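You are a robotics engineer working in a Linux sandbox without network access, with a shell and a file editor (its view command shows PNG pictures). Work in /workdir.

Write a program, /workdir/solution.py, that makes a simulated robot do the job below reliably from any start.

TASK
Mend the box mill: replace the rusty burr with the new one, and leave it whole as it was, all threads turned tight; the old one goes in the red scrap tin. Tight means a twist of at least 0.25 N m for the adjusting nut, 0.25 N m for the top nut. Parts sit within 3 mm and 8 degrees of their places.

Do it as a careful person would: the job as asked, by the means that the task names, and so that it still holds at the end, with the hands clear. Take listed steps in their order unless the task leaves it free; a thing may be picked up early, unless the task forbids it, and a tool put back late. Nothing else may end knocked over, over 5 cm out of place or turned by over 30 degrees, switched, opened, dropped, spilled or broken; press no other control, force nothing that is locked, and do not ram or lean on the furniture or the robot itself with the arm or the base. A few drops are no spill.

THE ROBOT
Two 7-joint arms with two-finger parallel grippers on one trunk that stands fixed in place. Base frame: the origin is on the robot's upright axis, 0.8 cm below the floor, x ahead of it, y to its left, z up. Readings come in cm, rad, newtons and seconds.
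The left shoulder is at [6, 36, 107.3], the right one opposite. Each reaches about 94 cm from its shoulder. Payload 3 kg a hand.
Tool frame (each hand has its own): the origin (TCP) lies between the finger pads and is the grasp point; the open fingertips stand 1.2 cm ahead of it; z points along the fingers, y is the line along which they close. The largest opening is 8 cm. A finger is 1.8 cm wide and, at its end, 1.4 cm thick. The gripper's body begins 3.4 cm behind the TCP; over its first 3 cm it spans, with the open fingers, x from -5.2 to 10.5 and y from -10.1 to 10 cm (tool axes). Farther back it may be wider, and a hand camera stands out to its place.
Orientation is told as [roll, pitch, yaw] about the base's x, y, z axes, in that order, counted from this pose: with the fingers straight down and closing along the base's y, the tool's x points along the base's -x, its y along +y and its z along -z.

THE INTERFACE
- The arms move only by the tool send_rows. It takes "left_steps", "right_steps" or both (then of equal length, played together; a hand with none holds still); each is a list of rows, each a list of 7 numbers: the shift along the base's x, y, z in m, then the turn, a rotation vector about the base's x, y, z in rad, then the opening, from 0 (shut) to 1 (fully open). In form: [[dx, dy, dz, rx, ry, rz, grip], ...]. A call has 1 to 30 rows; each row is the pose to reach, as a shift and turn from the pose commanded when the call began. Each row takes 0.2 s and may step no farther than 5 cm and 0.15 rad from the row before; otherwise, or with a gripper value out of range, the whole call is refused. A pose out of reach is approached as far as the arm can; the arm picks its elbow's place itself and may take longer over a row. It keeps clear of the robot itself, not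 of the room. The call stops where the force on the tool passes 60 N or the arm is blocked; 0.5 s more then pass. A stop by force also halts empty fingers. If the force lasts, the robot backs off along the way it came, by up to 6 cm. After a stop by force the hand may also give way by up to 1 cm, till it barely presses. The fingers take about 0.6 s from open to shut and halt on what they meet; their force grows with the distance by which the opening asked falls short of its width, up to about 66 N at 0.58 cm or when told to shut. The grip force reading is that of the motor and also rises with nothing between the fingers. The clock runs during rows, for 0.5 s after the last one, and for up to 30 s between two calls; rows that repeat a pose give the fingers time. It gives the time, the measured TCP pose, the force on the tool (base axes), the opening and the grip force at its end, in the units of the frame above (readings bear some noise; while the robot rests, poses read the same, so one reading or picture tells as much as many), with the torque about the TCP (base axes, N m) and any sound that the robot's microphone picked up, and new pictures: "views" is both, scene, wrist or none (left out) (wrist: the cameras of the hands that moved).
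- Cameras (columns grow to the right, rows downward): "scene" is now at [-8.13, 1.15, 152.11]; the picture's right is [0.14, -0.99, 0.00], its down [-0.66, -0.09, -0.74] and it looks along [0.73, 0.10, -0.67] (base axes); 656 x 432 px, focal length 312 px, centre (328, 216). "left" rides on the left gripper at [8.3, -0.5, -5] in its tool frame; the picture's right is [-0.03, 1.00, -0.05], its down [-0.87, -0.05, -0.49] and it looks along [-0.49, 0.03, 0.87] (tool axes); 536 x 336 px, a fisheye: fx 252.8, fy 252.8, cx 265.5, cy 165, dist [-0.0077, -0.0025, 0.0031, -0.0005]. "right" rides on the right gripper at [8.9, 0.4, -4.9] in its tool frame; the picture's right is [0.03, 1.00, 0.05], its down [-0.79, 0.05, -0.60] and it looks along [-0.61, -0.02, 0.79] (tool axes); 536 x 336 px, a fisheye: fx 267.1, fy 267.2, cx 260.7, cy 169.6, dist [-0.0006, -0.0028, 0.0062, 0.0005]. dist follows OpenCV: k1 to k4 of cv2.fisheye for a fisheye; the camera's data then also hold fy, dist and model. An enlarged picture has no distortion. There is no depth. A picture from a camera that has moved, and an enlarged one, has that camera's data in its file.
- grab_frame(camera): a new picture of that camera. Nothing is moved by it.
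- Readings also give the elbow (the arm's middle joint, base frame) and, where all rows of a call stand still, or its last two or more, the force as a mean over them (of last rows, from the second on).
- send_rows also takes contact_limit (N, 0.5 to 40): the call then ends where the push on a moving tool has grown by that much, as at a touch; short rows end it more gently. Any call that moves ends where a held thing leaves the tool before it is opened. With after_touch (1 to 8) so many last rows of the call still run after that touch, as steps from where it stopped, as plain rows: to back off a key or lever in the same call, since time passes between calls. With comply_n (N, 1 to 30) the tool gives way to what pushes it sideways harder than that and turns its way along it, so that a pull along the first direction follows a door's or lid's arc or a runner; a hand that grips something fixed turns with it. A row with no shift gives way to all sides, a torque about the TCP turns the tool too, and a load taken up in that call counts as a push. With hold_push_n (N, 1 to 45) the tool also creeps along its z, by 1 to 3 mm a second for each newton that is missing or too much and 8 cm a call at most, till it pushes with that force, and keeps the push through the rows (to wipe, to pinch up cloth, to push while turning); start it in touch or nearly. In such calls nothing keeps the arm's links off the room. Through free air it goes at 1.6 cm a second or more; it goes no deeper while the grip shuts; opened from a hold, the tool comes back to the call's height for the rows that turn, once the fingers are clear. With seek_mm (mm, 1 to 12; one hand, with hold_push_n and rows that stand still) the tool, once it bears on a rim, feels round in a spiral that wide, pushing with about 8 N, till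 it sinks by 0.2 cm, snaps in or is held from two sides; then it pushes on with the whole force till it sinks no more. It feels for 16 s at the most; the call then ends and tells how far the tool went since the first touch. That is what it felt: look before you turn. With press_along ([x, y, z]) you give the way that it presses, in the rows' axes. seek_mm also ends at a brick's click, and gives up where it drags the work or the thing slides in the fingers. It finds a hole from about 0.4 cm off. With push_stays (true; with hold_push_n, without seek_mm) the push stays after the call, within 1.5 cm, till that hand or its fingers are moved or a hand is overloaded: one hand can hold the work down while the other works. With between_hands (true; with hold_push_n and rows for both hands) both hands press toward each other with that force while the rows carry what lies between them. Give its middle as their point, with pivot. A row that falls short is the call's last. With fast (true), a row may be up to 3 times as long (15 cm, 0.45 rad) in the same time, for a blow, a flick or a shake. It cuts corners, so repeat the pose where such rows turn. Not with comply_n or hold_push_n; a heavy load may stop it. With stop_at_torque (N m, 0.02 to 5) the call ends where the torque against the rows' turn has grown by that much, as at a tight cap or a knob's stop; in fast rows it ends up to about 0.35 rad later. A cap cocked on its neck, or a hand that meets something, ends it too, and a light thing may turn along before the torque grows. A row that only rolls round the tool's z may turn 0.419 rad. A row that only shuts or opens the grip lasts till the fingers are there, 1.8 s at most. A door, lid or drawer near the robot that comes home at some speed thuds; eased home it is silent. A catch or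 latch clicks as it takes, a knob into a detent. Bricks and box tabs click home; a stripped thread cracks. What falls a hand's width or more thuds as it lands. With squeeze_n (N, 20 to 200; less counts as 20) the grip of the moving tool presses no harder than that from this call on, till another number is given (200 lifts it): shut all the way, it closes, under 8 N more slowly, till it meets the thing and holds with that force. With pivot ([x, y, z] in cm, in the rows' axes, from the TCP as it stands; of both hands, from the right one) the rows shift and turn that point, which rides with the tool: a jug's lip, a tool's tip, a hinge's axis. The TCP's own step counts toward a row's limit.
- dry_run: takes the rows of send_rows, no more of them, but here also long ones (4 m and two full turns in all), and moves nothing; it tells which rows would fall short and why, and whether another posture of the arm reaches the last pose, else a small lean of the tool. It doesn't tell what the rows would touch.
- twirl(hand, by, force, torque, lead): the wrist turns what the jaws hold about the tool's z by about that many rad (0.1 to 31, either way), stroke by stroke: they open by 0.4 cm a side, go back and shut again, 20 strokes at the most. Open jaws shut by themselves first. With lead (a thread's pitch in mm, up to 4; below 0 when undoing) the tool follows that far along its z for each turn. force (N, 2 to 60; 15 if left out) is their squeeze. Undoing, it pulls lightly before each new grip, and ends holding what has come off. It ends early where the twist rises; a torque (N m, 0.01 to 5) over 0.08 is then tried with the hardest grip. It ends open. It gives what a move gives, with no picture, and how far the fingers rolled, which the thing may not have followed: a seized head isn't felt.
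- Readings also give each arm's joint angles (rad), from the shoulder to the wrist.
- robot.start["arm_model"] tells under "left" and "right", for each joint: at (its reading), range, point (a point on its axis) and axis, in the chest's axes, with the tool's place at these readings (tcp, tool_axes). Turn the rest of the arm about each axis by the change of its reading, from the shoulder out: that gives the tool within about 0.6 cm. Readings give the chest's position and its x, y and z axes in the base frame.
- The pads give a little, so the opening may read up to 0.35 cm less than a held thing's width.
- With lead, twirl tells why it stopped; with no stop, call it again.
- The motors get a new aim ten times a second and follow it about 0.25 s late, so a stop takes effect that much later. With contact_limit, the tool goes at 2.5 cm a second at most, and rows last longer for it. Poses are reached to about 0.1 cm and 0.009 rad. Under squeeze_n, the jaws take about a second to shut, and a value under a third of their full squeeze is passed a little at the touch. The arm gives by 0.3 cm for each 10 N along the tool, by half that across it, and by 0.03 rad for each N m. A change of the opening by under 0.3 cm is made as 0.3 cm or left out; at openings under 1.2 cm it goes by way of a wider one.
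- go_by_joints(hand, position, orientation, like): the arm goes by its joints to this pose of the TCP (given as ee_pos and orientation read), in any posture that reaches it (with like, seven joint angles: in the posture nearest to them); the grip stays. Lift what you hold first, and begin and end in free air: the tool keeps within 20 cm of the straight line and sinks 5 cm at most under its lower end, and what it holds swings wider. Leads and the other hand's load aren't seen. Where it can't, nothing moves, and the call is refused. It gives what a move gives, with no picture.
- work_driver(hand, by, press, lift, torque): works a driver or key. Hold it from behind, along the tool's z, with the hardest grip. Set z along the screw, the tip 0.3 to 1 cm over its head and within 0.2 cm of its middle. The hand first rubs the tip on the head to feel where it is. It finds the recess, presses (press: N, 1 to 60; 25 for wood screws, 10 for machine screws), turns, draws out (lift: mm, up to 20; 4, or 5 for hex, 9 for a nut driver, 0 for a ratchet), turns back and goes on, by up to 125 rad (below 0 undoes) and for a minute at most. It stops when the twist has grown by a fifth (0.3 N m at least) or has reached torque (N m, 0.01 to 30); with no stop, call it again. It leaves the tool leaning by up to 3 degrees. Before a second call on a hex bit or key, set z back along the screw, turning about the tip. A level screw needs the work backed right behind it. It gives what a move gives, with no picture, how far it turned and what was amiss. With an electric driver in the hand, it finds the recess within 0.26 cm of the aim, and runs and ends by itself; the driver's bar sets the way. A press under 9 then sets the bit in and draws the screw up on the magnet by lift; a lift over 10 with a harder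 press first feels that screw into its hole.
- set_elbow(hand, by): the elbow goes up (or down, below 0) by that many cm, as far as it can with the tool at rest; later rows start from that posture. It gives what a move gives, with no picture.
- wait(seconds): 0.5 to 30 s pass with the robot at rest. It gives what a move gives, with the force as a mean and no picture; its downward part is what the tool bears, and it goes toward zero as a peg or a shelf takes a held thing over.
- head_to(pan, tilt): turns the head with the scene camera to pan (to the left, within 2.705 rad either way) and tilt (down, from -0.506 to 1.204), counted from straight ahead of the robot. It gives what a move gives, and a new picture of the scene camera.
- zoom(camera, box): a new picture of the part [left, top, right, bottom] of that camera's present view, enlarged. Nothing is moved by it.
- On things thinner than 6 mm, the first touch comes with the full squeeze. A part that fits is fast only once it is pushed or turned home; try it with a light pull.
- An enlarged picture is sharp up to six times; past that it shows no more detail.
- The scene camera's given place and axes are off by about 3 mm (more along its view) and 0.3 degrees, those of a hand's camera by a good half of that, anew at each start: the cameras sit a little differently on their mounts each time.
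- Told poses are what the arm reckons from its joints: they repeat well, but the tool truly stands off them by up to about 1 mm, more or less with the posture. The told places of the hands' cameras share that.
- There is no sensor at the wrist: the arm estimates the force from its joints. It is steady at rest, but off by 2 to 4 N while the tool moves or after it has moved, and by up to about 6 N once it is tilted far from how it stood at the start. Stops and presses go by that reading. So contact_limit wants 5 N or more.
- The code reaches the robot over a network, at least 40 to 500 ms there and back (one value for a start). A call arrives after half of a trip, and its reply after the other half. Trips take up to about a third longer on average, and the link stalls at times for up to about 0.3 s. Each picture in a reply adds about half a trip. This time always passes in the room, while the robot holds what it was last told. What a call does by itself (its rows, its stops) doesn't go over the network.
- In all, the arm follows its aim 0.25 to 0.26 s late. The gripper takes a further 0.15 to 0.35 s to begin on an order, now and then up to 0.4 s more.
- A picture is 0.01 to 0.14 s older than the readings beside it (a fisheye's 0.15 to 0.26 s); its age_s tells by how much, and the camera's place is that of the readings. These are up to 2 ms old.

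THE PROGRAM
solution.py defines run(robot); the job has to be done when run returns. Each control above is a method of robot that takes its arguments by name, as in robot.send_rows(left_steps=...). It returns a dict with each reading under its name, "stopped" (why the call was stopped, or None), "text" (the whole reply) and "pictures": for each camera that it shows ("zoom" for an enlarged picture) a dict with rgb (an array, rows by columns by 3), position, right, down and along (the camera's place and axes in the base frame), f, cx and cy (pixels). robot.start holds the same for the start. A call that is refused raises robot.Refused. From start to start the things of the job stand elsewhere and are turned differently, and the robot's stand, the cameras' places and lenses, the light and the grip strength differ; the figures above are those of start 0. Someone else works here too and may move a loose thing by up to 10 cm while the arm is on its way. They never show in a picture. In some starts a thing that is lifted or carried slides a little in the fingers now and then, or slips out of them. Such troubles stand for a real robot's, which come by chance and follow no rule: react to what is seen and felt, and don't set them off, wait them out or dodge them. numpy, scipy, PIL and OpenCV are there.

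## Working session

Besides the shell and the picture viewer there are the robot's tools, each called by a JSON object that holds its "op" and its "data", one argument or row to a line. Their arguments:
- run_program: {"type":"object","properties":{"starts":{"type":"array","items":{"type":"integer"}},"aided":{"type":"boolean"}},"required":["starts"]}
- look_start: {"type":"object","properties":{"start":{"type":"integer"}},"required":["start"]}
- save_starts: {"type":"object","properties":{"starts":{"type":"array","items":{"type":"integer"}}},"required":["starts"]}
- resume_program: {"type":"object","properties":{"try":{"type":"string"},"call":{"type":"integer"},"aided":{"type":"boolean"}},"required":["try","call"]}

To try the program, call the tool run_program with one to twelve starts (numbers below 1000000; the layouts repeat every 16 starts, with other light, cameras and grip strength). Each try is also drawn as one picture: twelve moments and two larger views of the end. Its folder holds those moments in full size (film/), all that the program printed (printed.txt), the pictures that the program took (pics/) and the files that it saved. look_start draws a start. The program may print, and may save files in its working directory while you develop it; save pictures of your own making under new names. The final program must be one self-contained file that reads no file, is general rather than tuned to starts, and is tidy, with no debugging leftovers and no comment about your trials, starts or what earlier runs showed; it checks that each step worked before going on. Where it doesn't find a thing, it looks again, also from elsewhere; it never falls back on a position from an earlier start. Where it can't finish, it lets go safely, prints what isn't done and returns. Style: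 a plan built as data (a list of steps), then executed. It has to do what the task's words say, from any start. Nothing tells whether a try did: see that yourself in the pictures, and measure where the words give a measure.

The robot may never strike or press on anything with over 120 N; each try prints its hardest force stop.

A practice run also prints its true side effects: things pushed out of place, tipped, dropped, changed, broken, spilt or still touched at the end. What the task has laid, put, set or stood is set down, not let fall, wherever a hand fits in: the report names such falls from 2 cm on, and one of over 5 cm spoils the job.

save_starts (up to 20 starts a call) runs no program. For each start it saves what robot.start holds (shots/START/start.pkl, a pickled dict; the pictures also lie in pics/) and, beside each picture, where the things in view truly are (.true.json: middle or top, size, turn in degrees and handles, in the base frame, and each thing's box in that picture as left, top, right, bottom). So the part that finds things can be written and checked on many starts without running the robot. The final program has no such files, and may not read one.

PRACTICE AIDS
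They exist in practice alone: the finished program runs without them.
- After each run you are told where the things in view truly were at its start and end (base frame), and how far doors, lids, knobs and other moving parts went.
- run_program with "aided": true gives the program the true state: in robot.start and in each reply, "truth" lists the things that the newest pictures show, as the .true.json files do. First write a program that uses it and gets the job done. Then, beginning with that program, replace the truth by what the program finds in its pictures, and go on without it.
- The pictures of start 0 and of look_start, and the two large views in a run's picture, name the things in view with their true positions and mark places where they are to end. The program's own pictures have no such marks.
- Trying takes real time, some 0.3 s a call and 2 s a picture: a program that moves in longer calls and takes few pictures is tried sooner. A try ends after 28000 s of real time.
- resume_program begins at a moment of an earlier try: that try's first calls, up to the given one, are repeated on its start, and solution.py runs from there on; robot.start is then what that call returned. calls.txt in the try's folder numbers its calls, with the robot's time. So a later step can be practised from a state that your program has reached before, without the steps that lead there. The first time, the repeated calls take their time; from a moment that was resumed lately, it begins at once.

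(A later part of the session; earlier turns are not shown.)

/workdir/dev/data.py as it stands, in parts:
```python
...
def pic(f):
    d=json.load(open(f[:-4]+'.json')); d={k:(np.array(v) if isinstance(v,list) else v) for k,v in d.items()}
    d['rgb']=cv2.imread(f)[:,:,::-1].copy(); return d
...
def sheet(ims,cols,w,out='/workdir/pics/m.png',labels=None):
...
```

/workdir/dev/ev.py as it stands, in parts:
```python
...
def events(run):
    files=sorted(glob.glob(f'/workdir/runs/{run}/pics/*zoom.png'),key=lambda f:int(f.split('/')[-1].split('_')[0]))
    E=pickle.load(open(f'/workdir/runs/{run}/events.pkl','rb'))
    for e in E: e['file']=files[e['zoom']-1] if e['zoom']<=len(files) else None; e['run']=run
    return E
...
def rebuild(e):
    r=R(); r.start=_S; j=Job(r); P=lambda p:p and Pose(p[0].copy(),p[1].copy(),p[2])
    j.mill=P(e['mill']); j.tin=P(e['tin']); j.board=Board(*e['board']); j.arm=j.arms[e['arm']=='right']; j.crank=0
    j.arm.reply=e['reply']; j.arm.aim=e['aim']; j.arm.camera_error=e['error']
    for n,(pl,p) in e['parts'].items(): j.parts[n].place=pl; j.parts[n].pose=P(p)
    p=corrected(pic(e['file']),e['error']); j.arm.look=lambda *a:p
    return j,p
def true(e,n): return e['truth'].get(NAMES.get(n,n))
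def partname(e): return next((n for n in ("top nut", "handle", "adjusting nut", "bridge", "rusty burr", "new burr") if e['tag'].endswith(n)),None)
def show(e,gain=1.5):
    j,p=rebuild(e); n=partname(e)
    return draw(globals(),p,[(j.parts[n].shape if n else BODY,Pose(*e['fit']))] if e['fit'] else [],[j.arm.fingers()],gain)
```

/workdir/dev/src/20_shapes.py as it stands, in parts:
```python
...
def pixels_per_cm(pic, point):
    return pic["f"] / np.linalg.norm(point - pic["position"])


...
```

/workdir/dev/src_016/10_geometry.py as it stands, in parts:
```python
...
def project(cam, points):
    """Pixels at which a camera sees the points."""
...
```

{"op": "run_program", "data": {
  "starts": [2,5,7,9,12,14,15,17],
  "aided": true
}}

```text
start 2: the program ran to its end; ended at 513 s after 260 calls; force stops 0; side effects: mill nut on the floor; mill burr old was dropped, not set down; mill handle was dropped, not set down; mill nut was dropped, not set down; mill bridge was dropped, not set down; mill burr was dropped, not set down; picture: runs/021_start2/film.png
truly, at the start (base frame, cm): wooden box mill middle [73.1, 6.7, 84.1], turned -71.0 degrees; new burr middle [58.2, 3.6, 78.0], turned 92.0 degrees; mill bridge middle [73.5, 6.8, 87.9], turned -71.0 degrees; box mill handle middle [74.7, 3.3, 91.3], turned -71.0 degrees; adjusting nut middle [73.5, 6.8, 88.9], turned -71.0 degrees; top nut middle [73.5, 6.8, 91.7], turned 25.0 degrees; rusty burr middle [73.5, 6.8, 85.7], turned -71.0 degrees; red scrap tin top [65.1, -13.9, 76.7], turned -67.0 degrees; red scrap tin middle [65.1, -13.9, 77.1], turned -157.0 degrees
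truly, at the end (base frame, cm): wooden box mill middle [73.2, 6.5, 84.1], turned -71.0 degrees; new burr middle [64.0, 13.8, 77.4], turned 25.0 degrees; mill bridge middle [76.0, 18.4, 76.8], turned 4.0 degrees; box mill handle middle [89.9, 9.4, 76.5], turned -117.0 degrees; adjusting nut middle [84.7, 46.2, 75.7], turned 12.0 degrees; rusty burr middle [72.4, 5.7, 87.4], turned -73.0 degrees; red scrap tin top [65.2, -13.9, 76.7], turned -67.0 degrees; mending board middle [71.2, 11.7, 75.8], turned -95.0 degrees; red scrap tin middle [65.2, -13.9, 77.1], turned -157.0 degrees
truly, parts that move: wire bail turns from 0 (shut) to 115 (open) degrees: 0 at the start, 0 to 0 on the way, 0 at the end; measure button slides from 0 (shut) to 3 (open) mm: -0 at the start, -0 to -0 on the way, -0 at the end
top n d1>r76.2 z-77.6 tilt 88 went 75 in -48
handl d1>r16.5 z-1.8 tilt 76 went 16 in -7
adjus d3>r2.6 z12.1 tilt 0 went 0 in 9
bridg d2>r12.0 z-0.0 tilt 0 went 10 in 7
drop bridge: the hand cannot get at the bridge
rusty d2>r1.5 z8.9 tilt 15 went 1 in 10
new b d12>r14.6 z-0.0 tilt 0 went 6 in 3
new b d12>r9.3 z-0.0 tilt 0 went 3 in 8
new b d11>r12.0 z-1.4 tilt 105 went 4 in 7
t 513 calls 260 zooms 71 real 804 cpu 22

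start 5: the program ran to its end; ended at 436 s after 179 calls; force stops 0; side effects: mill handle was dropped, not set down; picture: runs/021_start5/film.png
truly, at the start (base frame, cm): wooden box mill middle [58.4, 21.3, 83.9], turned -56.0 degrees; new burr middle [63.2, 5.7, 77.9], turned -10.0 degrees; mill bridge middle [58.7, 21.5, 87.7], turned -56.0 degrees; box mill handle middle [60.7, 18.6, 91.0], turned -56.0 degrees; adjusting nut middle [58.7, 21.5, 88.6], turned -56.0 degrees; top nut middle [58.7, 21.5, 91.3], turned 19.0 degrees; rusty burr middle [58.7, 21.5, 85.5], turned -56.0 degrees; red scrap tin top [70.0, -1.8, 76.7], turned 93.0 degrees; red scrap tin middle [70.0, -1.8, 77.2], turned 3.0 degrees; mending board middle [65.7, 22.4, 75.8], turned -78.0 degrees
truly, at the end (base frame, cm): wooden box mill middle [58.4, 21.3, 83.9], turned -56.0 degrees; new burr middle [61.3, 14.1, 77.9], turned -27.0 degrees; mill bridge middle [58.8, 21.6, 87.7], turned -56.0 degrees; box mill handle middle [75.4, 16.9, 77.6], turned 154.0 degrees; adjusting nut middle [69.8, 17.3, 78.0], turned -146.0 degrees; top nut middle [60.0, 36.8, 77.5], turned -121.0 degrees; rusty burr middle [58.8, 21.6, 85.5], turned -56.0 degrees; red scrap tin top [70.0, -1.8, 76.7], turned 93.0 degrees; mending board middle [65.7, 22.4, 75.8], turned -78.0 degrees; red scrap tin middle [70.0, -1.8, 77.2], turned 3.0 degrees; box mill leaflet middle [101.3, 21.1, 88.5], turned -76.0 degrees
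truly, parts that move: measure button slides from 0 (shut) to 3 (open) mm: -0 at the start, -0 to -0 on the way, -0 at the end; wire bail turns from 0 (shut) to 115 (open) degrees: 0 at the start, 0 to 0 on the way, 0 at the end
top n d1>r15.4 z-0.5 tilt 111 went 14 in 13
handl d3>r17.2 z-0.7 tilt 76 went 15 in 5
adjus d4>r4.8 z10.8 tilt 22 went 1 in 12
drop bridge: the hand met something over the bridge
drop rusty burr: the hand met something over the rusty burr
new b d6>r7.9 z-0.0 tilt 0 went 2 in 9
drop new burr: the hand met something over the new burr
t 436 calls 179 zooms 41 real 771 cpu 20

start 7: the program ran to its end; ended at 432 s after 191 calls; force stops 0; side effects: none; picture: runs/021_start7/film.png
truly, at the start (base frame, cm): wooden box mill middle [61.2, 29.1, 84.6], turned -77.0 degrees; new burr middle [57.7, 9.1, 78.4], turned 120.0 degrees; mill bridge middle [61.6, 29.2, 88.4], turned -77.0 degrees; box mill handle middle [62.5, 25.5, 91.7], turned -77.0 degrees; adjusting nut middle [61.6, 29.2, 89.4], turned -77.0 degrees; top nut middle [61.6, 29.2, 92.3], turned 10.0 degrees; rusty burr middle [61.6, 29.2, 86.2], turned -77.0 degrees; red scrap tin top [62.0, -1.5, 77.1], turned -148.0 degrees; red scrap tin middle [62.0, -1.5, 77.6], turned 122.0 degrees; orange half middle [89.3, -12.9, 78.1], turned 52.0 degrees; mending board middle [65.4, 23.6, 76.1], turned -82.0 degrees; measure button middle [49.4, 63.3, 78.4], slid to -0.0 (shut 0.0, open 0.3); laser measure middle [51.2, 62.8, 76.9], turned -16.0 degrees; orange half middle [95.3, -10.6, 78.1], turned 51.0 degrees; fruit plate middle [93.0, -13.5, 76.6], turned 51.0 degrees
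truly, at the end (base frame, cm): wooden box mill middle [61.3, 29.7, 84.6], turned -142.0 degrees; new burr middle [57.0, 11.9, 77.9], turned -25.0 degrees; mill bridge middle [61.6, 29.4, 88.4], turned -141.0 degrees; box mill handle middle [63.5, 32.7, 92.2], turned 59.0 degrees; adjusting nut middle [61.5, 29.3, 90.1], turned 137.0 degrees; top nut middle [83.2, 27.6, 76.7], turned -166.0 degrees; rusty burr middle [61.5, 29.4, 86.2], turned -141.0 degrees; red scrap tin top [62.1, -1.5, 77.1], turned -148.0 degrees; red scrap tin middle [62.1, -1.5, 77.6], turned 122.0 degrees; mending board middle [65.4, 23.6, 76.1], turned -82.0 degrees
truly, parts that move: measure button slides from 0 (shut) to 3 (open) mm: -0 at the start, -0 to -0 on the way, -0 at the end; wire bail turns from 0 (shut) to 115 (open) degrees: 0 at the start, 0 to 0 on the way, 0 at the end
top n d0>r0.1 z15.1 tilt 0 went 0 in 11
drop handle: the handle sticks on the spindle
drop adjusting nut: the adjusting nut does not come off its thread
drop bridge: the fingers did not close on the bridge
drop rusty burr: the hand met something over the rusty burr
new b d13>r17.1 z-0.0 tilt 0 went 4 in 6
new b d5>r18.0 z-1.4 tilt 105 went 13 in 5
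t 432 calls 191 zooms 33 real 877 cpu 18

start 9: the program ran to its end; ended at 459 s after 204 calls; force stops 0; side effects: mill nut on the floor; picture: runs/021_start9/film.png
truly, at the start (base frame, cm): wooden box mill middle [72.6, 25.9, 84.4], turned -101.0 degrees; new burr middle [67.7, 13.8, 78.5], turned -73.0 degrees; mill bridge middle [73.0, 25.9, 88.0], turned -101.0 degrees; box mill handle middle [72.3, 22.4, 91.3], turned -101.0 degrees; adjusting nut middle [73.0, 25.9, 88.9], turned -101.0 degrees; top nut middle [73.0, 25.9, 91.6], turned -101.0 degrees; rusty burr middle [73.0, 25.9, 85.9], turned -101.0 degrees; red scrap tin top [64.2, 0.3, 77.3], turned 1.0 degrees; red scrap tin middle [64.2, 0.3, 77.7], turned -89.0 degrees; measure button middle [60.1, 61.7, 78.7], slid to -0.0 (shut 0.0, open 0.3); laser measure middle [61.9, 61.5, 77.1], turned -4.0 degrees; mending board middle [70.6, 23.4, 76.3], turned -86.0 degrees
truly, at the end (base frame, cm): wooden box mill middle [72.2, 25.9, 84.4], turned -101.0 degrees; new burr middle [74.5, 12.9, 78.0], turned -7.0 degrees; mill bridge middle [72.6, 25.8, 88.0], turned -102.0 degrees; box mill handle middle [69.4, -7.0, 77.9], turned 65.0 degrees; adjusting nut middle [74.4, 26.2, 86.9], turned -95.0 degrees; top nut middle [34.9, -62.8, 0.8], turned 167.0 degrees; rusty burr middle [72.6, 25.9, 85.9], turned -101.0 degrees; red scrap tin top [63.8, 0.4, 77.3], turned 4.0 degrees; red scrap tin middle [63.8, 0.4, 77.7], turned -86.0 degrees; mending board middle [70.6, 23.4, 76.3], turned -86.0 degrees; box mill leaflet middle [102.5, 17.6, 89.0], turned -86.0 degrees; orange half middle [86.3, -20.1, 78.4], turned 53.0 degrees; orange half middle [92.4, -17.6, 78.4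], turned 52.0 degrees; fruit plate middle [90.1, -20.6, 76.8], turned 53.0 degrees
truly, parts that move: measure button slides from 0 (shut) to 3 (open) mm: -0 at the start, -0 to -0 on the way, -0 at the end
top n d3>r96.4 z-77.9 tilt 148 went 93 in -51
handl d5>r33.0 z-0.7 tilt 75 went 28 in 2
adjus d5>r4.7 z11.5 tilt 0 went 0 in 12
drop bridge: the fingers did not close on the bridge
drop rusty burr: the hand met something over the rusty burr
new b d20>r16.3 z-0.1 tilt 0 went 4 in 14
new b d6>r10.8 z-0.1 tilt 0 went 4 in 13
new b d21>r13.0 z-1.5 tilt 105 went 9 in 10
t 459 calls 204 zooms 47 real 780 cpu 19

start 12: the program ran to its end; ended at 515 s after 219 calls; force stops 0; side effects: mill burr on the floor; mill adjuster on the floor; mill adjuster was dropped, not set down; mill handle was dropped, not set down; mill nut was dropped, not set down; picture: runs/021_start12/film.png
truly, at the start (base frame, cm): wooden box mill middle [74.2, 14.0, 84.7], turned -106.0 degrees; new burr middle [65.2, -6.0, 78.8], turned -121.0 degrees; mill bridge middle [74.6, 13.9, 88.4], turned -106.0 degrees; box mill handle middle [73.6, 10.4, 91.5], turned -106.0 degrees; adjusting nut middle [74.6, 13.9, 89.3], turned -106.0 degrees; top nut middle [74.6, 13.9, 92.2], turned 50.0 degrees; rusty burr middle [74.6, 13.9, 86.3], turned -106.0 degrees; red scrap tin top [73.7, -11.7, 77.6], turned 128.0 degrees; red scrap tin middle [73.7, -11.7, 78.0], turned 38.0 degrees
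truly, at the end (base frame, cm): 
truly, parts that move: measure button slides from 0 (shut) to 3 (open) mm: -0 at the start, -0 to -0 on the way, -0 at the end; wire bail turns from 0 (shut) to 115 (open) degrees: 0 at the start, 0 to 0 on the way, 0 at the end
top n d4>r26.1 z-1.7 tilt 88 went 22 in -4
handl d11>r10.7 z-0.1 tilt 0 went 0 in 8
drop handle: the hand met something over the handle
adjus d2>r32.4 z-1.6 tilt 90 went 31 in -2
bridg d3>r0.0 z10.7 tilt 0 went 3 in 12
rusty d0>r0.1 z7.4 tilt 0 went 0 in 12
new b d12>r22.2 z-0.1 tilt 0 went 10 in 1
drop new burr: the hand cannot get at the new burr
t 515 calls 219 zooms 56 real 835 cpu 21

start 14: the program ran to its end; ended at 485 s after 231 calls; force stops 0; side effects: mill nut on the floor; mill adjuster was dropped, not set down; picture: runs/021_start14/film.png
truly, at the start (base frame, cm): wooden box mill middle [77.1, 20.4, 84.8], turned -108.0 degrees; new burr middle [66.7, -4.9, 78.2], turned 167.0 degrees; mill bridge middle [77.5, 20.2, 89.0], turned -108.0 degrees; box mill handle middle [76.3, 16.4, 92.7], turned -108.0 degrees; adjusting nut middle [77.5, 20.2, 90.0], turned -108.0 degrees; top nut middle [77.5, 20.2, 93.0], turned -108.0 degrees; rusty burr middle [77.5, 20.2, 86.6], turned -108.0 degrees; red scrap tin top [77.9, -10.3, 76.8], turned -169.0 degrees
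truly, at the end (base frame, cm): wooden box mill middle [77.0, 20.4, 84.8], turned -108.0 degrees; new burr middle [72.0, 9.1, 78.2], turned 157.0 degrees; mill bridge middle [83.5, 5.7, 76.9], turned -169.0 degrees; box mill handle middle [67.3, 47.6, 77.2], turned 65.0 degrees; adjusting nut middle [77.4, 21.7, 87.6], turned -37.0 degrees; top nut middle [63.5, -6.8, 0.5], turned -148.0 degrees; rusty burr middle [77.5, 20.2, 86.6], turned -107.0 degrees; red scrap tin top [77.9, -10.3, 76.8], turned -169.0 degrees; mending board middle [79.2, 14.8, 75.9], turned -87.0 degrees; red scrap tin middle [77.9, -10.3, 77.3], turned 101.0 degrees
truly, parts that move: measure button slides from 0 (shut) to 3 (open) mm: -0 at the start, -0 to -0 on the way, -0 at the end; wire bail turns from 0 (shut) to 115 (open) degrees: 0 at the start, 0 to 0 on the way, 0 at the end
top n d5>r4.7 z12.1 tilt 0 went 0 in 12
handl d3>r5.5 z11.3 tilt 77 went 3 in 12
adjus d4>r3.9 z12.0 tilt 25 went 0 in 13
bridg d2>r15.8 z-0.0 tilt 180 went 14 in 10
drop rusty burr: the hand met something over the rusty burr
new b d18>r18.6 z-0.0 tilt 0 went 2 in 7
new b d11>r16.5 z-0.0 tilt 0 went 5 in 7
new b d4>r12.6 z-0.0 tilt 0 went 9 in 7
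t 485 calls 231 zooms 56 real 828 cpu 21

start 15: the program ran to its end; ended at 440 s after 211 calls; force stops 0; side effects: mill bridge was dropped, not set down; mill nut was dropped, not set down; mill handle was dropped, not set down; picture: runs/021_start15/film.png
truly, at the start (base frame, cm): wooden box mill middle [78.8, 14.1, 85.5], turned -100.0 degrees; new burr middle [64.1, 6.1, 79.3], turned -138.0 degrees; mill bridge middle [79.2, 14.0, 89.4], turned -100.0 degrees; box mill handle middle [78.5, 10.3, 92.8], turned -100.0 degrees; adjusting nut middle [79.2, 14.0, 90.3], turned -100.0 degrees; top nut middle [79.2, 14.0, 93.2], turned 102.0 degrees; rusty burr middle [79.2, 14.0, 87.2], turned -100.0 degrees; red scrap tin top [66.0, -13.4, 78.0], turned -88.0 degrees; measure button middle [68.2, 49.5, 79.4], slid to -0.0 (shut 0.0, open 0.3); laser measure middle [69.9, 50.1, 77.8], turned 20.0 degrees; red scrap tin middle [66.0, -13.4, 78.4], turned -178.0 degrees; wire bail middle [101.4, 33.6, 106.8], turned to 0.0 degrees (shut 0.0, open 115.0); bottle stopper middle [101.4, 33.6, 107.3], turned 13.0 degrees; orange half middle [85.6, -37.1, 79.1], turned 44.0 degrees
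truly, at the end (base frame, cm): wooden box mill middle [78.8, 14.1, 85.5], turned -96.0 degrees; new burr middle [64.1, 6.1, 79.3], turned -138.0 degrees; mill bridge middle [77.4, 1.5, 78.1], turned 6.0 degrees; box mill handle middle [76.4, -16.3, 78.9], turned 76.0 degrees; adjusting nut middle [77.4, 15.7, 87.7], turned 161.0 degrees; top nut middle [83.4, 48.2, 77.6], turned -157.0 degrees; rusty burr middle [79.2, 14.0, 87.2], turned -101.0 degrees; red scrap tin top [66.0, -14.1, 78.0], turned -92.0 degrees; mending board middle [77.2, 7.9, 77.0], turned -94.0 degrees; red scrap tin middle [66.0, -14.1, 78.4], turned 178.0 degrees
truly, parts that move: measure button slides from 0 (shut) to 3 (open) mm: -0 at the start, -0 to -0 on the way, -0 at the end; wire bail turns from 0 (shut) to 115 (open) degrees: 0 at the start, 0 to 0 on the way, 0 at the end
top n d7>r34.4 z-1.7 tilt 88 went 28 in -10
drop handle: the handle sits askew in the fingers
adjus d3>r2.4 z8.3 tilt 39 went 1 in 13
bridg d6>r20.1 z-0.0 tilt 0 went 14 in 10
bridg d8>r12.7 z-0.0 tilt 0 went 6 in 12
drop bridge: the hand cannot get at the bridge
drop rusty burr: the rusty burr sticks on the spindle
drop new burr: the new burr does not stay where it was seen
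t 440 calls 211 zooms 52 real 722 cpu 20

start 17: the program ran to its end; ended at 448 s after 203 calls; force stops 0; side effects: mill burr old was dropped, not set down; mill burr was dropped, not set down; picture: runs/021_start17/film.png
truly, at the start (base frame, cm): wooden box mill middle [69.7, -14.3, 85.9], turned -102.0 degrees; new burr middle [63.3, -26.2, 79.5], turned -147.0 degrees; mill bridge middle [70.2, -14.4, 89.8], turned -102.0 degrees; box mill handle middle [69.4, -18.2, 93.3], turned -102.0 degrees; adjusting nut middle [70.2, -14.4, 90.8], turned -102.0 degrees; top nut middle [70.2, -14.4, 93.7], turned 132.0 degrees; rusty burr middle [70.2, -14.4, 87.6], turned -102.0 degrees; red scrap tin top [67.3, -36.7, 78.2], turned -94.0 degrees; red scrap tin middle [67.3, -36.7, 78.7], turned 176.0 degrees
truly, at the end (base frame, cm): wooden box mill middle [69.8, -14.3, 85.9], turned -102.0 degrees; new burr middle [65.6, -22.1, 79.0], turned 163.0 degrees; mill bridge middle [66.8, 2.4, 78.3], turned 84.0 degrees; box mill handle middle [55.7, -40.3, 78.6], turned 93.0 degrees; adjusting nut middle [72.7, -20.2, 87.6], turned -158.0 degrees; top nut middle [88.8, -30.1, 77.9], turned 71.0 degrees; rusty burr middle [77.5, 6.9, 79.0], turned -10.0 degrees; red scrap tin top [67.4, -38.7, 78.2], turned -82.0 degrees; red scrap tin middle [67.4, -38.7, 78.7], turned -172.0 degrees; mending board middle [76.6, -12.1, 77.2], turned -103.0 degrees
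truly, parts that move: measure button slides from 0 (shut) to 3 (open) mm: -0 at the start, -0 to -0 on the way, -0 at the end
top n d3>r24.4 z-1.6 tilt 88 went 22 in -2
handl d8>r29.8 z-1.8 tilt 49 went 24 in -1
adjus d1>r6.3 z7.4 tilt 90 went 5 in 11
bridg d1>r17.1 z-0.0 tilt 180 went 16 in 0
rusty d6>r22.6 z-1.5 tilt 105 went 17 in 10
new b d6>r8.9 z-1.5 tilt 105 went 3 in 5
t 447 calls 203 zooms 52 real 739 cpu 21
```

```bash
cd /workdir; grep -c 'left the tool' runs/021*/log.txt; grep 'left the tool' runs/021*/log.txt | sed -e 's/ d\[[^]]*\]//; s/ F\[.*Tz[^ ]*//; s/ q7.*e\[[^]]*\]//' | cut -c1-200; for s in 2 5 7 9 12 14 15 17; do echo "-- $s $(python3 -c "
import pickle;E=pickle.load(open('runs/021_start$s/events.pkl','rb'));e=[e for e in E if e['tag']=='twists'][0];print(e['reply'][e['arm']+'_gripper_force'],round(e['mill'][2],2))")"; grep -E '\] (twists|follow)' runs/021_start$s/log.txt | sed -e 's/^\[[^]]*\] [a-z]* | //' | paste - - | tr -s ' ' | cut -c1-120; done; grep -h 'in hand' runs/021*/log.txt | grep -E 'sup 0.[0-4]' | cut -c1-190
```

```text
runs/021_start12/log.txt:0
runs/021_start14/log.txt:0
runs/021_start15/log.txt:0
runs/021_start17/log.txt:0
runs/021_start2/log.txt:0
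runs/021_start5/log.txt:0
runs/021_start7/log.txt:0
runs/021_start9/log.txt:0
-- 2 64.9 1.0
[ 0.01 -0. -0.02 -0.04 -0.01 -0.09 -0.02] 2.28 [ 46. -70.]	-70.17 -71.0
[-0.05 -0.02 -0.06 -0.06 -0.13 -0.16 -0.16] 3.2 [ -51. -117.]	-71.47 -71.0
-- 5 34.0 0.97
[0.09 0.09 0.05 0.08 0.08 0.02 0.08] 2.12 [ 29. -56.]	-56.95 -56.0
[ 0.08 0.11 -0.06 -0.1 -0.13 -0.09 -0.02] 3.13 [-39. 154.]	-55.93 -56.0
-- 7 48.0 1.0
[-0.13 -0.04 -0.02 0.02 -0. -0.02 -0. ] 2.2 [ 30. -77.]	-76.8 -77.0
[ 0.07 -0.03 -0.14 -0.18 -0.14 -0.18 -0.17] 3.24 [-56. -74.]	-76.33 -77.0
-- 9 35.9 0.95
[-0.03 -0.02 -0.06 -0.12 -0.14 -0.16 -0.14] 2.2 [ -81. -101.]	-101.11 -101.0
[ 0.06 0.01 -0.06 -0.14 -0.12 -0.11 -0.1 ] 3.12 [-80. 65.]	-100.66 -100.0
-- 12 47.6 0.96
[ 0.09 -0.08 0.06 -0.03 -0.1 -0.07 -0.05] 2.07 [ 70. -105.]	-105.57 -106.0
[ 0.12 -0.01 0.06 0.07 -0.08 -0.07 -0.13] 3.16 [ -86. -111.]	-106.38 -106.0
-- 14 66.9 1.08
[0.21 0.23 0.14 0.16 0.16 0.05 0.02] 2.46 [ -88. -107.]	-108.1 -108.0
[-0.03 0.02 -0.04 -0.04 -0.05 -0.05 0.01] 3.55 [-88. 65.]	-107.95 -108.0
-- 15 31.0 1.01
[-0.08 0.06 0.01 0.01 0.04 -0.08 0.01] 2.26 [ 122. -100.]	-99.98 -100.0
[ 0.13 0.18 -0.04 -0.02 -0.04 -0.09 0.04] 3.35 [-80. 76.]	-99.98 -100.0
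-- 17 33.2 1.03
[ 0.11 0.14 0.1 0.11 -0.04 0.05 0.13] 2.34 [ 151. -102.]	-100.85 -102.0
[0.18 0.3 0.03 0.02 0.2 0.07 0.12] 3.41 [-82. 93.]	-101.67 -102.0
[88 t206 z21] in hand handle sup 0.46 yaw -107.6 tilt 5.1 err [-0.07 -0.12 -0.19] true yaw -108.0 tilt 7 | [-0.1  -0.04  0.19] -0.05 stayed 0.38 [ 0.   -0.01  0.  ]
[84 t187 z21] in hand handle sup 0.37 yaw -99.7 tilt 3.8 err [ 0.   -0.07 -0.1 ] true yaw -100.0 tilt 7 | [-0.16 -0.03  0.19] -0.05 stayed 0.34 [-0.   -0.01 -0.  ]
[79 t188 z18] in hand handle sup 0.45 yaw -71.1 tilt 3.4 err [ 0.04 -0.13 -0.03] true yaw -71.0 tilt 7 | [-0.15  0.03  0.2 ] -0.04 stayed 0.37 [-0.    0.01 -0.  ]
[146 t341 z33] in hand bridge sup 0.43 yaw -71.6 tilt 0.1 err [-0.04 -0.03 -0.03] true yaw -71.0 tilt 0 | [ 0.05 -0.03  0.  ] -0.0 stayed 0.34 [ 0. -0.  0.]
[84 t202 z21] in hand handle sup 0.30 yaw -54.8 tilt 6.5 err [ 0.17 -0.26 -0.52] true yaw -55.0 tilt 7 | [-0.24 -0.    0.37] -0.0 stayed 0.39 [0. 0. 0.]
[63 t158 z14] in hand top nut sup 0.47 yaw -101.1 tilt 0.0 err [-0.03  0.03 -0.02] true yaw 142.0 tilt 0 | [-0.11  0.01  0.19] -0.0 stayed 0.35 [-0. -0. -0.]
```

```bash
cd /workdir && tail -22 runs/021_start12/log.txt | sed -e 's/ d\[[^]]*\]//' | cut -c1-200; grep -A30 'drop new burr' runs/021_start15/log.txt | grep -v '^    ' | head -6 | cut -c1-160; cd dev; python3 - <<'E'
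from ev import *
E=events('021_start15'); e=[e for e in E if e['tag']=='on board new burr']
ims=[show(e[1]),show(e[2])]
E=events('021_start12'); ims+=[pic(E[-3]['file'])['rgb']]+[cv2.imread(f)[:,:,::-1] for f in sorted(glob.glob('../runs/021_start12/film/*'))[-3:]]
sheet(ims,3,380)
E
```

```text
    199 t482.2 n2 p[65.25, -5.94, 80.44] o[0.005, 0.684, 2.75] F[3.0, -0.2, 0.2] Tz0.17 w1.43 q7 -1.473 e[ 28  16 121] {'squeeze_n': 200} 
    200 t483.5 n2 p[65.3, -5.9, 83.44] o[0.007, 0.684, 2.75] F[3.0, -1.1, 0.3] Tz0.24 w1.43 q7 -1.613 e[ 28  19 124] {} 
    201 t485.6 n6 p[65.25, -5.92, 97.17] o[0.007, 0.684, 2.75] F[2.5, -1.2, -0.8] Tz0.06 w1.43 q7 -2.115 e[ 25  26 132] {} 
    202 t487.8 n4 p[69.55, 3.1, 97.2] o[0.002, 0.688, 2.747] F[1.9, 0.4, -0.4] Tz0.13 w7.96 q7 -2.33 e[ 27  30 132] {} heard: thud
    203 t489.9 n6 p[62.0, 5.76, 104.21] o[0.005, 0.686, 2.812] F[2.2, -0.7, 1.1] Tz0.0 w7.96 q7 -2.361 e[ 18  32 138] {} 
[205 t490 z50] wide new burr true [65.2, -6.0, 78.8] [77.2, 80.4] tilt 0 | 
    206 t493.2 n6 p[58.14, -2.37, 99.16] o[0.001, 0.686, 2.67] F[2.2, -0.7, 0.1] Tz0.14 w7.96 q7 -2.044 e[ 21  29 136] {} 
[207 t493 z51] close new burr true [65.2, -6.0, 78.8] [77.2, 80.4] tilt 0 | 
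    208 t495.9 n5 p[61.3, 3.9, 99.16] o[0.001, 0.686, 2.67] F[2.9, -0.5, -0.1] Tz-0.01 w7.96 q7 -2.271 e[ 21  32 136] {} 
[209 t496 z52] close new burr true [65.2, -6.0, 78.8] [77.2, 80.4] tilt 0 | 
    210 t498.8 n7 p[54.88, -8.56, 99.25] o[0.001, 0.686, 2.67] F[1.6, -0.5, 0.3] Tz0.29 w7.96 q7 -1.908 e[ 20  27 135] {} 
[211 t499 z53] close new burr true [65.2, -6.0, 78.8] [77.2, 80.4] tilt 0 | 
[211 t499 z53] grasp new burr true [65.2, -6.0, 78.8] [77.2, 80.4] tilt 0 | 2.67 4.71 0.68 True
    212 t501.8 n6 p[65.23, -5.97, 97.19] o[-0.004, 0.688, 2.601] F[2.2, -0.3, 0.2] Tz0.27 w7.96 q7 -2.309 e[ 27  28 131] {} 
    213 t506.7 n20 p[65.22, -6.02, 87.45] o[-0.004, 0.688, 2.601] F[2.6, -1.4, 0.8] Tz0.14 w7.96 q7 -1.946 e[ 29  23 126] {'contact_limit': 10} 
[214 t507 z54] on board new burr sup 0.08 yaw -121.0 tilt 0.0 err [-1.06  0.81  0.01] true yaw -121.0 tilt 0 | 0.0
    215 t510.1 n9 p[58.14, -2.34, 104.14] o[0.0, 0.681, 2.669] F[1.3, -0.7, 0.5] Tz-0.01 w7.96 q7 -2.328 e[ 18  31 137] {} 
    217 t513.1 n7 p[66.4, 7.36, 97.18] o[0.0, 0.681, 2.854] F[2.1, -1.2, 1.5] Tz0.26 w7.96 q7 -2.033 e[ 24  31 134] {} 
[218 t513 z56] on board new burr sup 0.41 yaw -0.0 tilt 0.0 err [ 8.35 12.29  0.01] true yaw -121.0 tilt 0 | 0.42
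[218 t513 z56] grasp new burr true [65.2, -6.0, 78.8] [77.2, 80.4] tilt 0 | -1.24 4.52 0.68 True
[218 t513 z56] TROUBLE the hand cannot get at the new burr / drop new burr true [65.2, -6.0, 78.8] [77.2, 80.4] tilt 0 | 
    219 t515.0 n1 p[66.39, 7.35, 97.19] o[0.0, 0.681, 2.854] F[1.9, -1.4, 1.5] Tz0.27 w7.96 q7 -2.035 e[ 24  31 134] {'contact_limit': 12} 
[186 t393 z42] == drop new burr | 
[186 t393 z42] grasp new burr true [64.1, 6.1, 79.3] [77.6, 80.9] tilt 0 | 3.77 2.95 0.68 True
[189 t401 z43] on board new burr sup 0.12 yaw -0.0 tilt 0.0 err [-1.38 -1.56 -0.01] true yaw -138.0 tilt 0 | 0.54
[193 t406 z45] on board new burr sup 0.78 yaw -0.0 tilt 0.0 err [-0.   -0.05 -0.01] true yaw -138.0 tilt 0 | 0.74
[193 t406 z45] grasp new burr true [64.1, 6.1, 79.3] [77.6, 80.9] tilt 0 | 3.33 2.75 0.68 True
[196 t413 z46] on board new burr sup 0.07 yaw -0.0 tilt 0.0 err [-1.45 -1.58 -0.01] true yaw -138.0 tilt 0 | 0.64
```

View /workdir/pics/m.png

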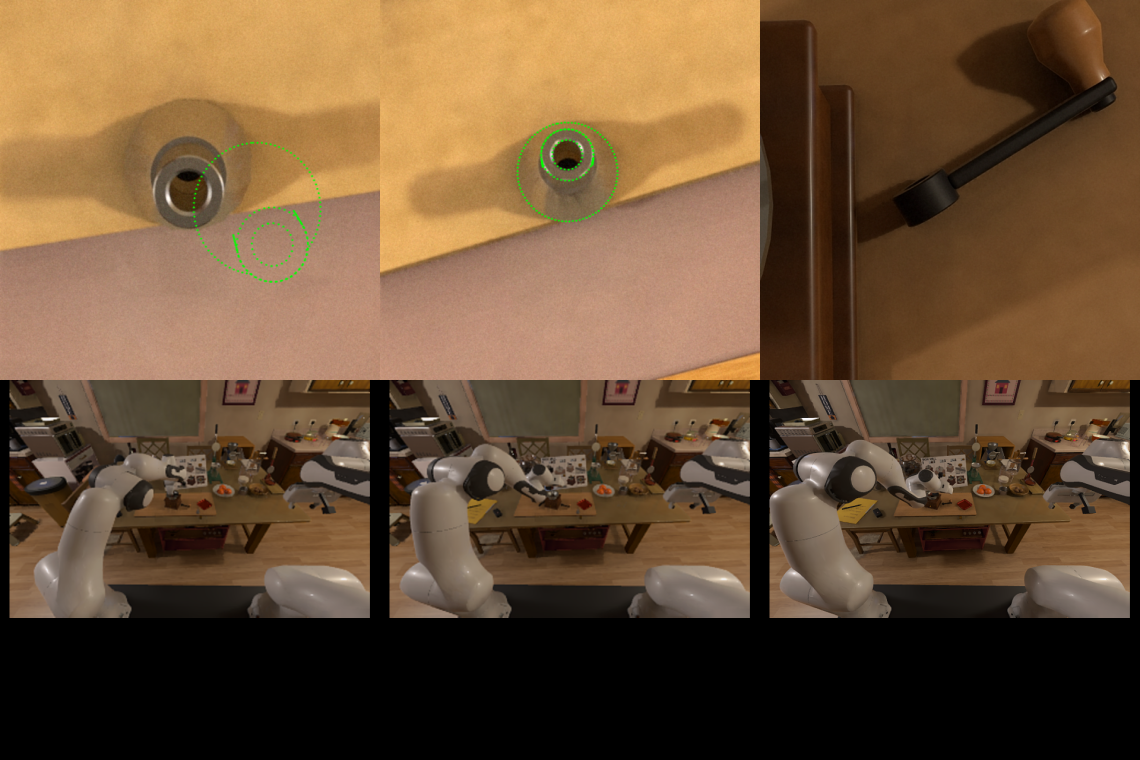

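```bash
cd /workdir/dev; python3 - <<'E'
from ev import *
ims=[];lab=[]
for s in (2,5,7,9,12,14,15,17):
    E=events(f'021_start{s}')
    for k,e in enumerate(E):
        if e['tag'].startswith('wide') and k+1<len(E) and E[k+1]['tag'].startswith('close'):
            e=E[k+1]; n=partname(e); t=true(e,n); j,p=rebuild(e)
            if t['centre'][2]<j.board.middle[2]+3 and t['tilt']>10 and t['tilt']<170:
                c=project(p,t['centre']).astype(int); r=int((j.parts[n].radius+1)*pixels_per_cm(p,np.array(t['centre'])))
                im=p['rgb'][max(0,c[1]-r):c[1]+r,max(0,c[0]-r):c[0]+r]
                if im.size: ims.append(im*1.3); lab.append(f"{s} {n[:5]} {t['tilt']} z{t['centre'][2]-j.board.middle[2]:.1f}")
sheet(ims,6,190,labels=lab)
E
```

```text
(no output)
```

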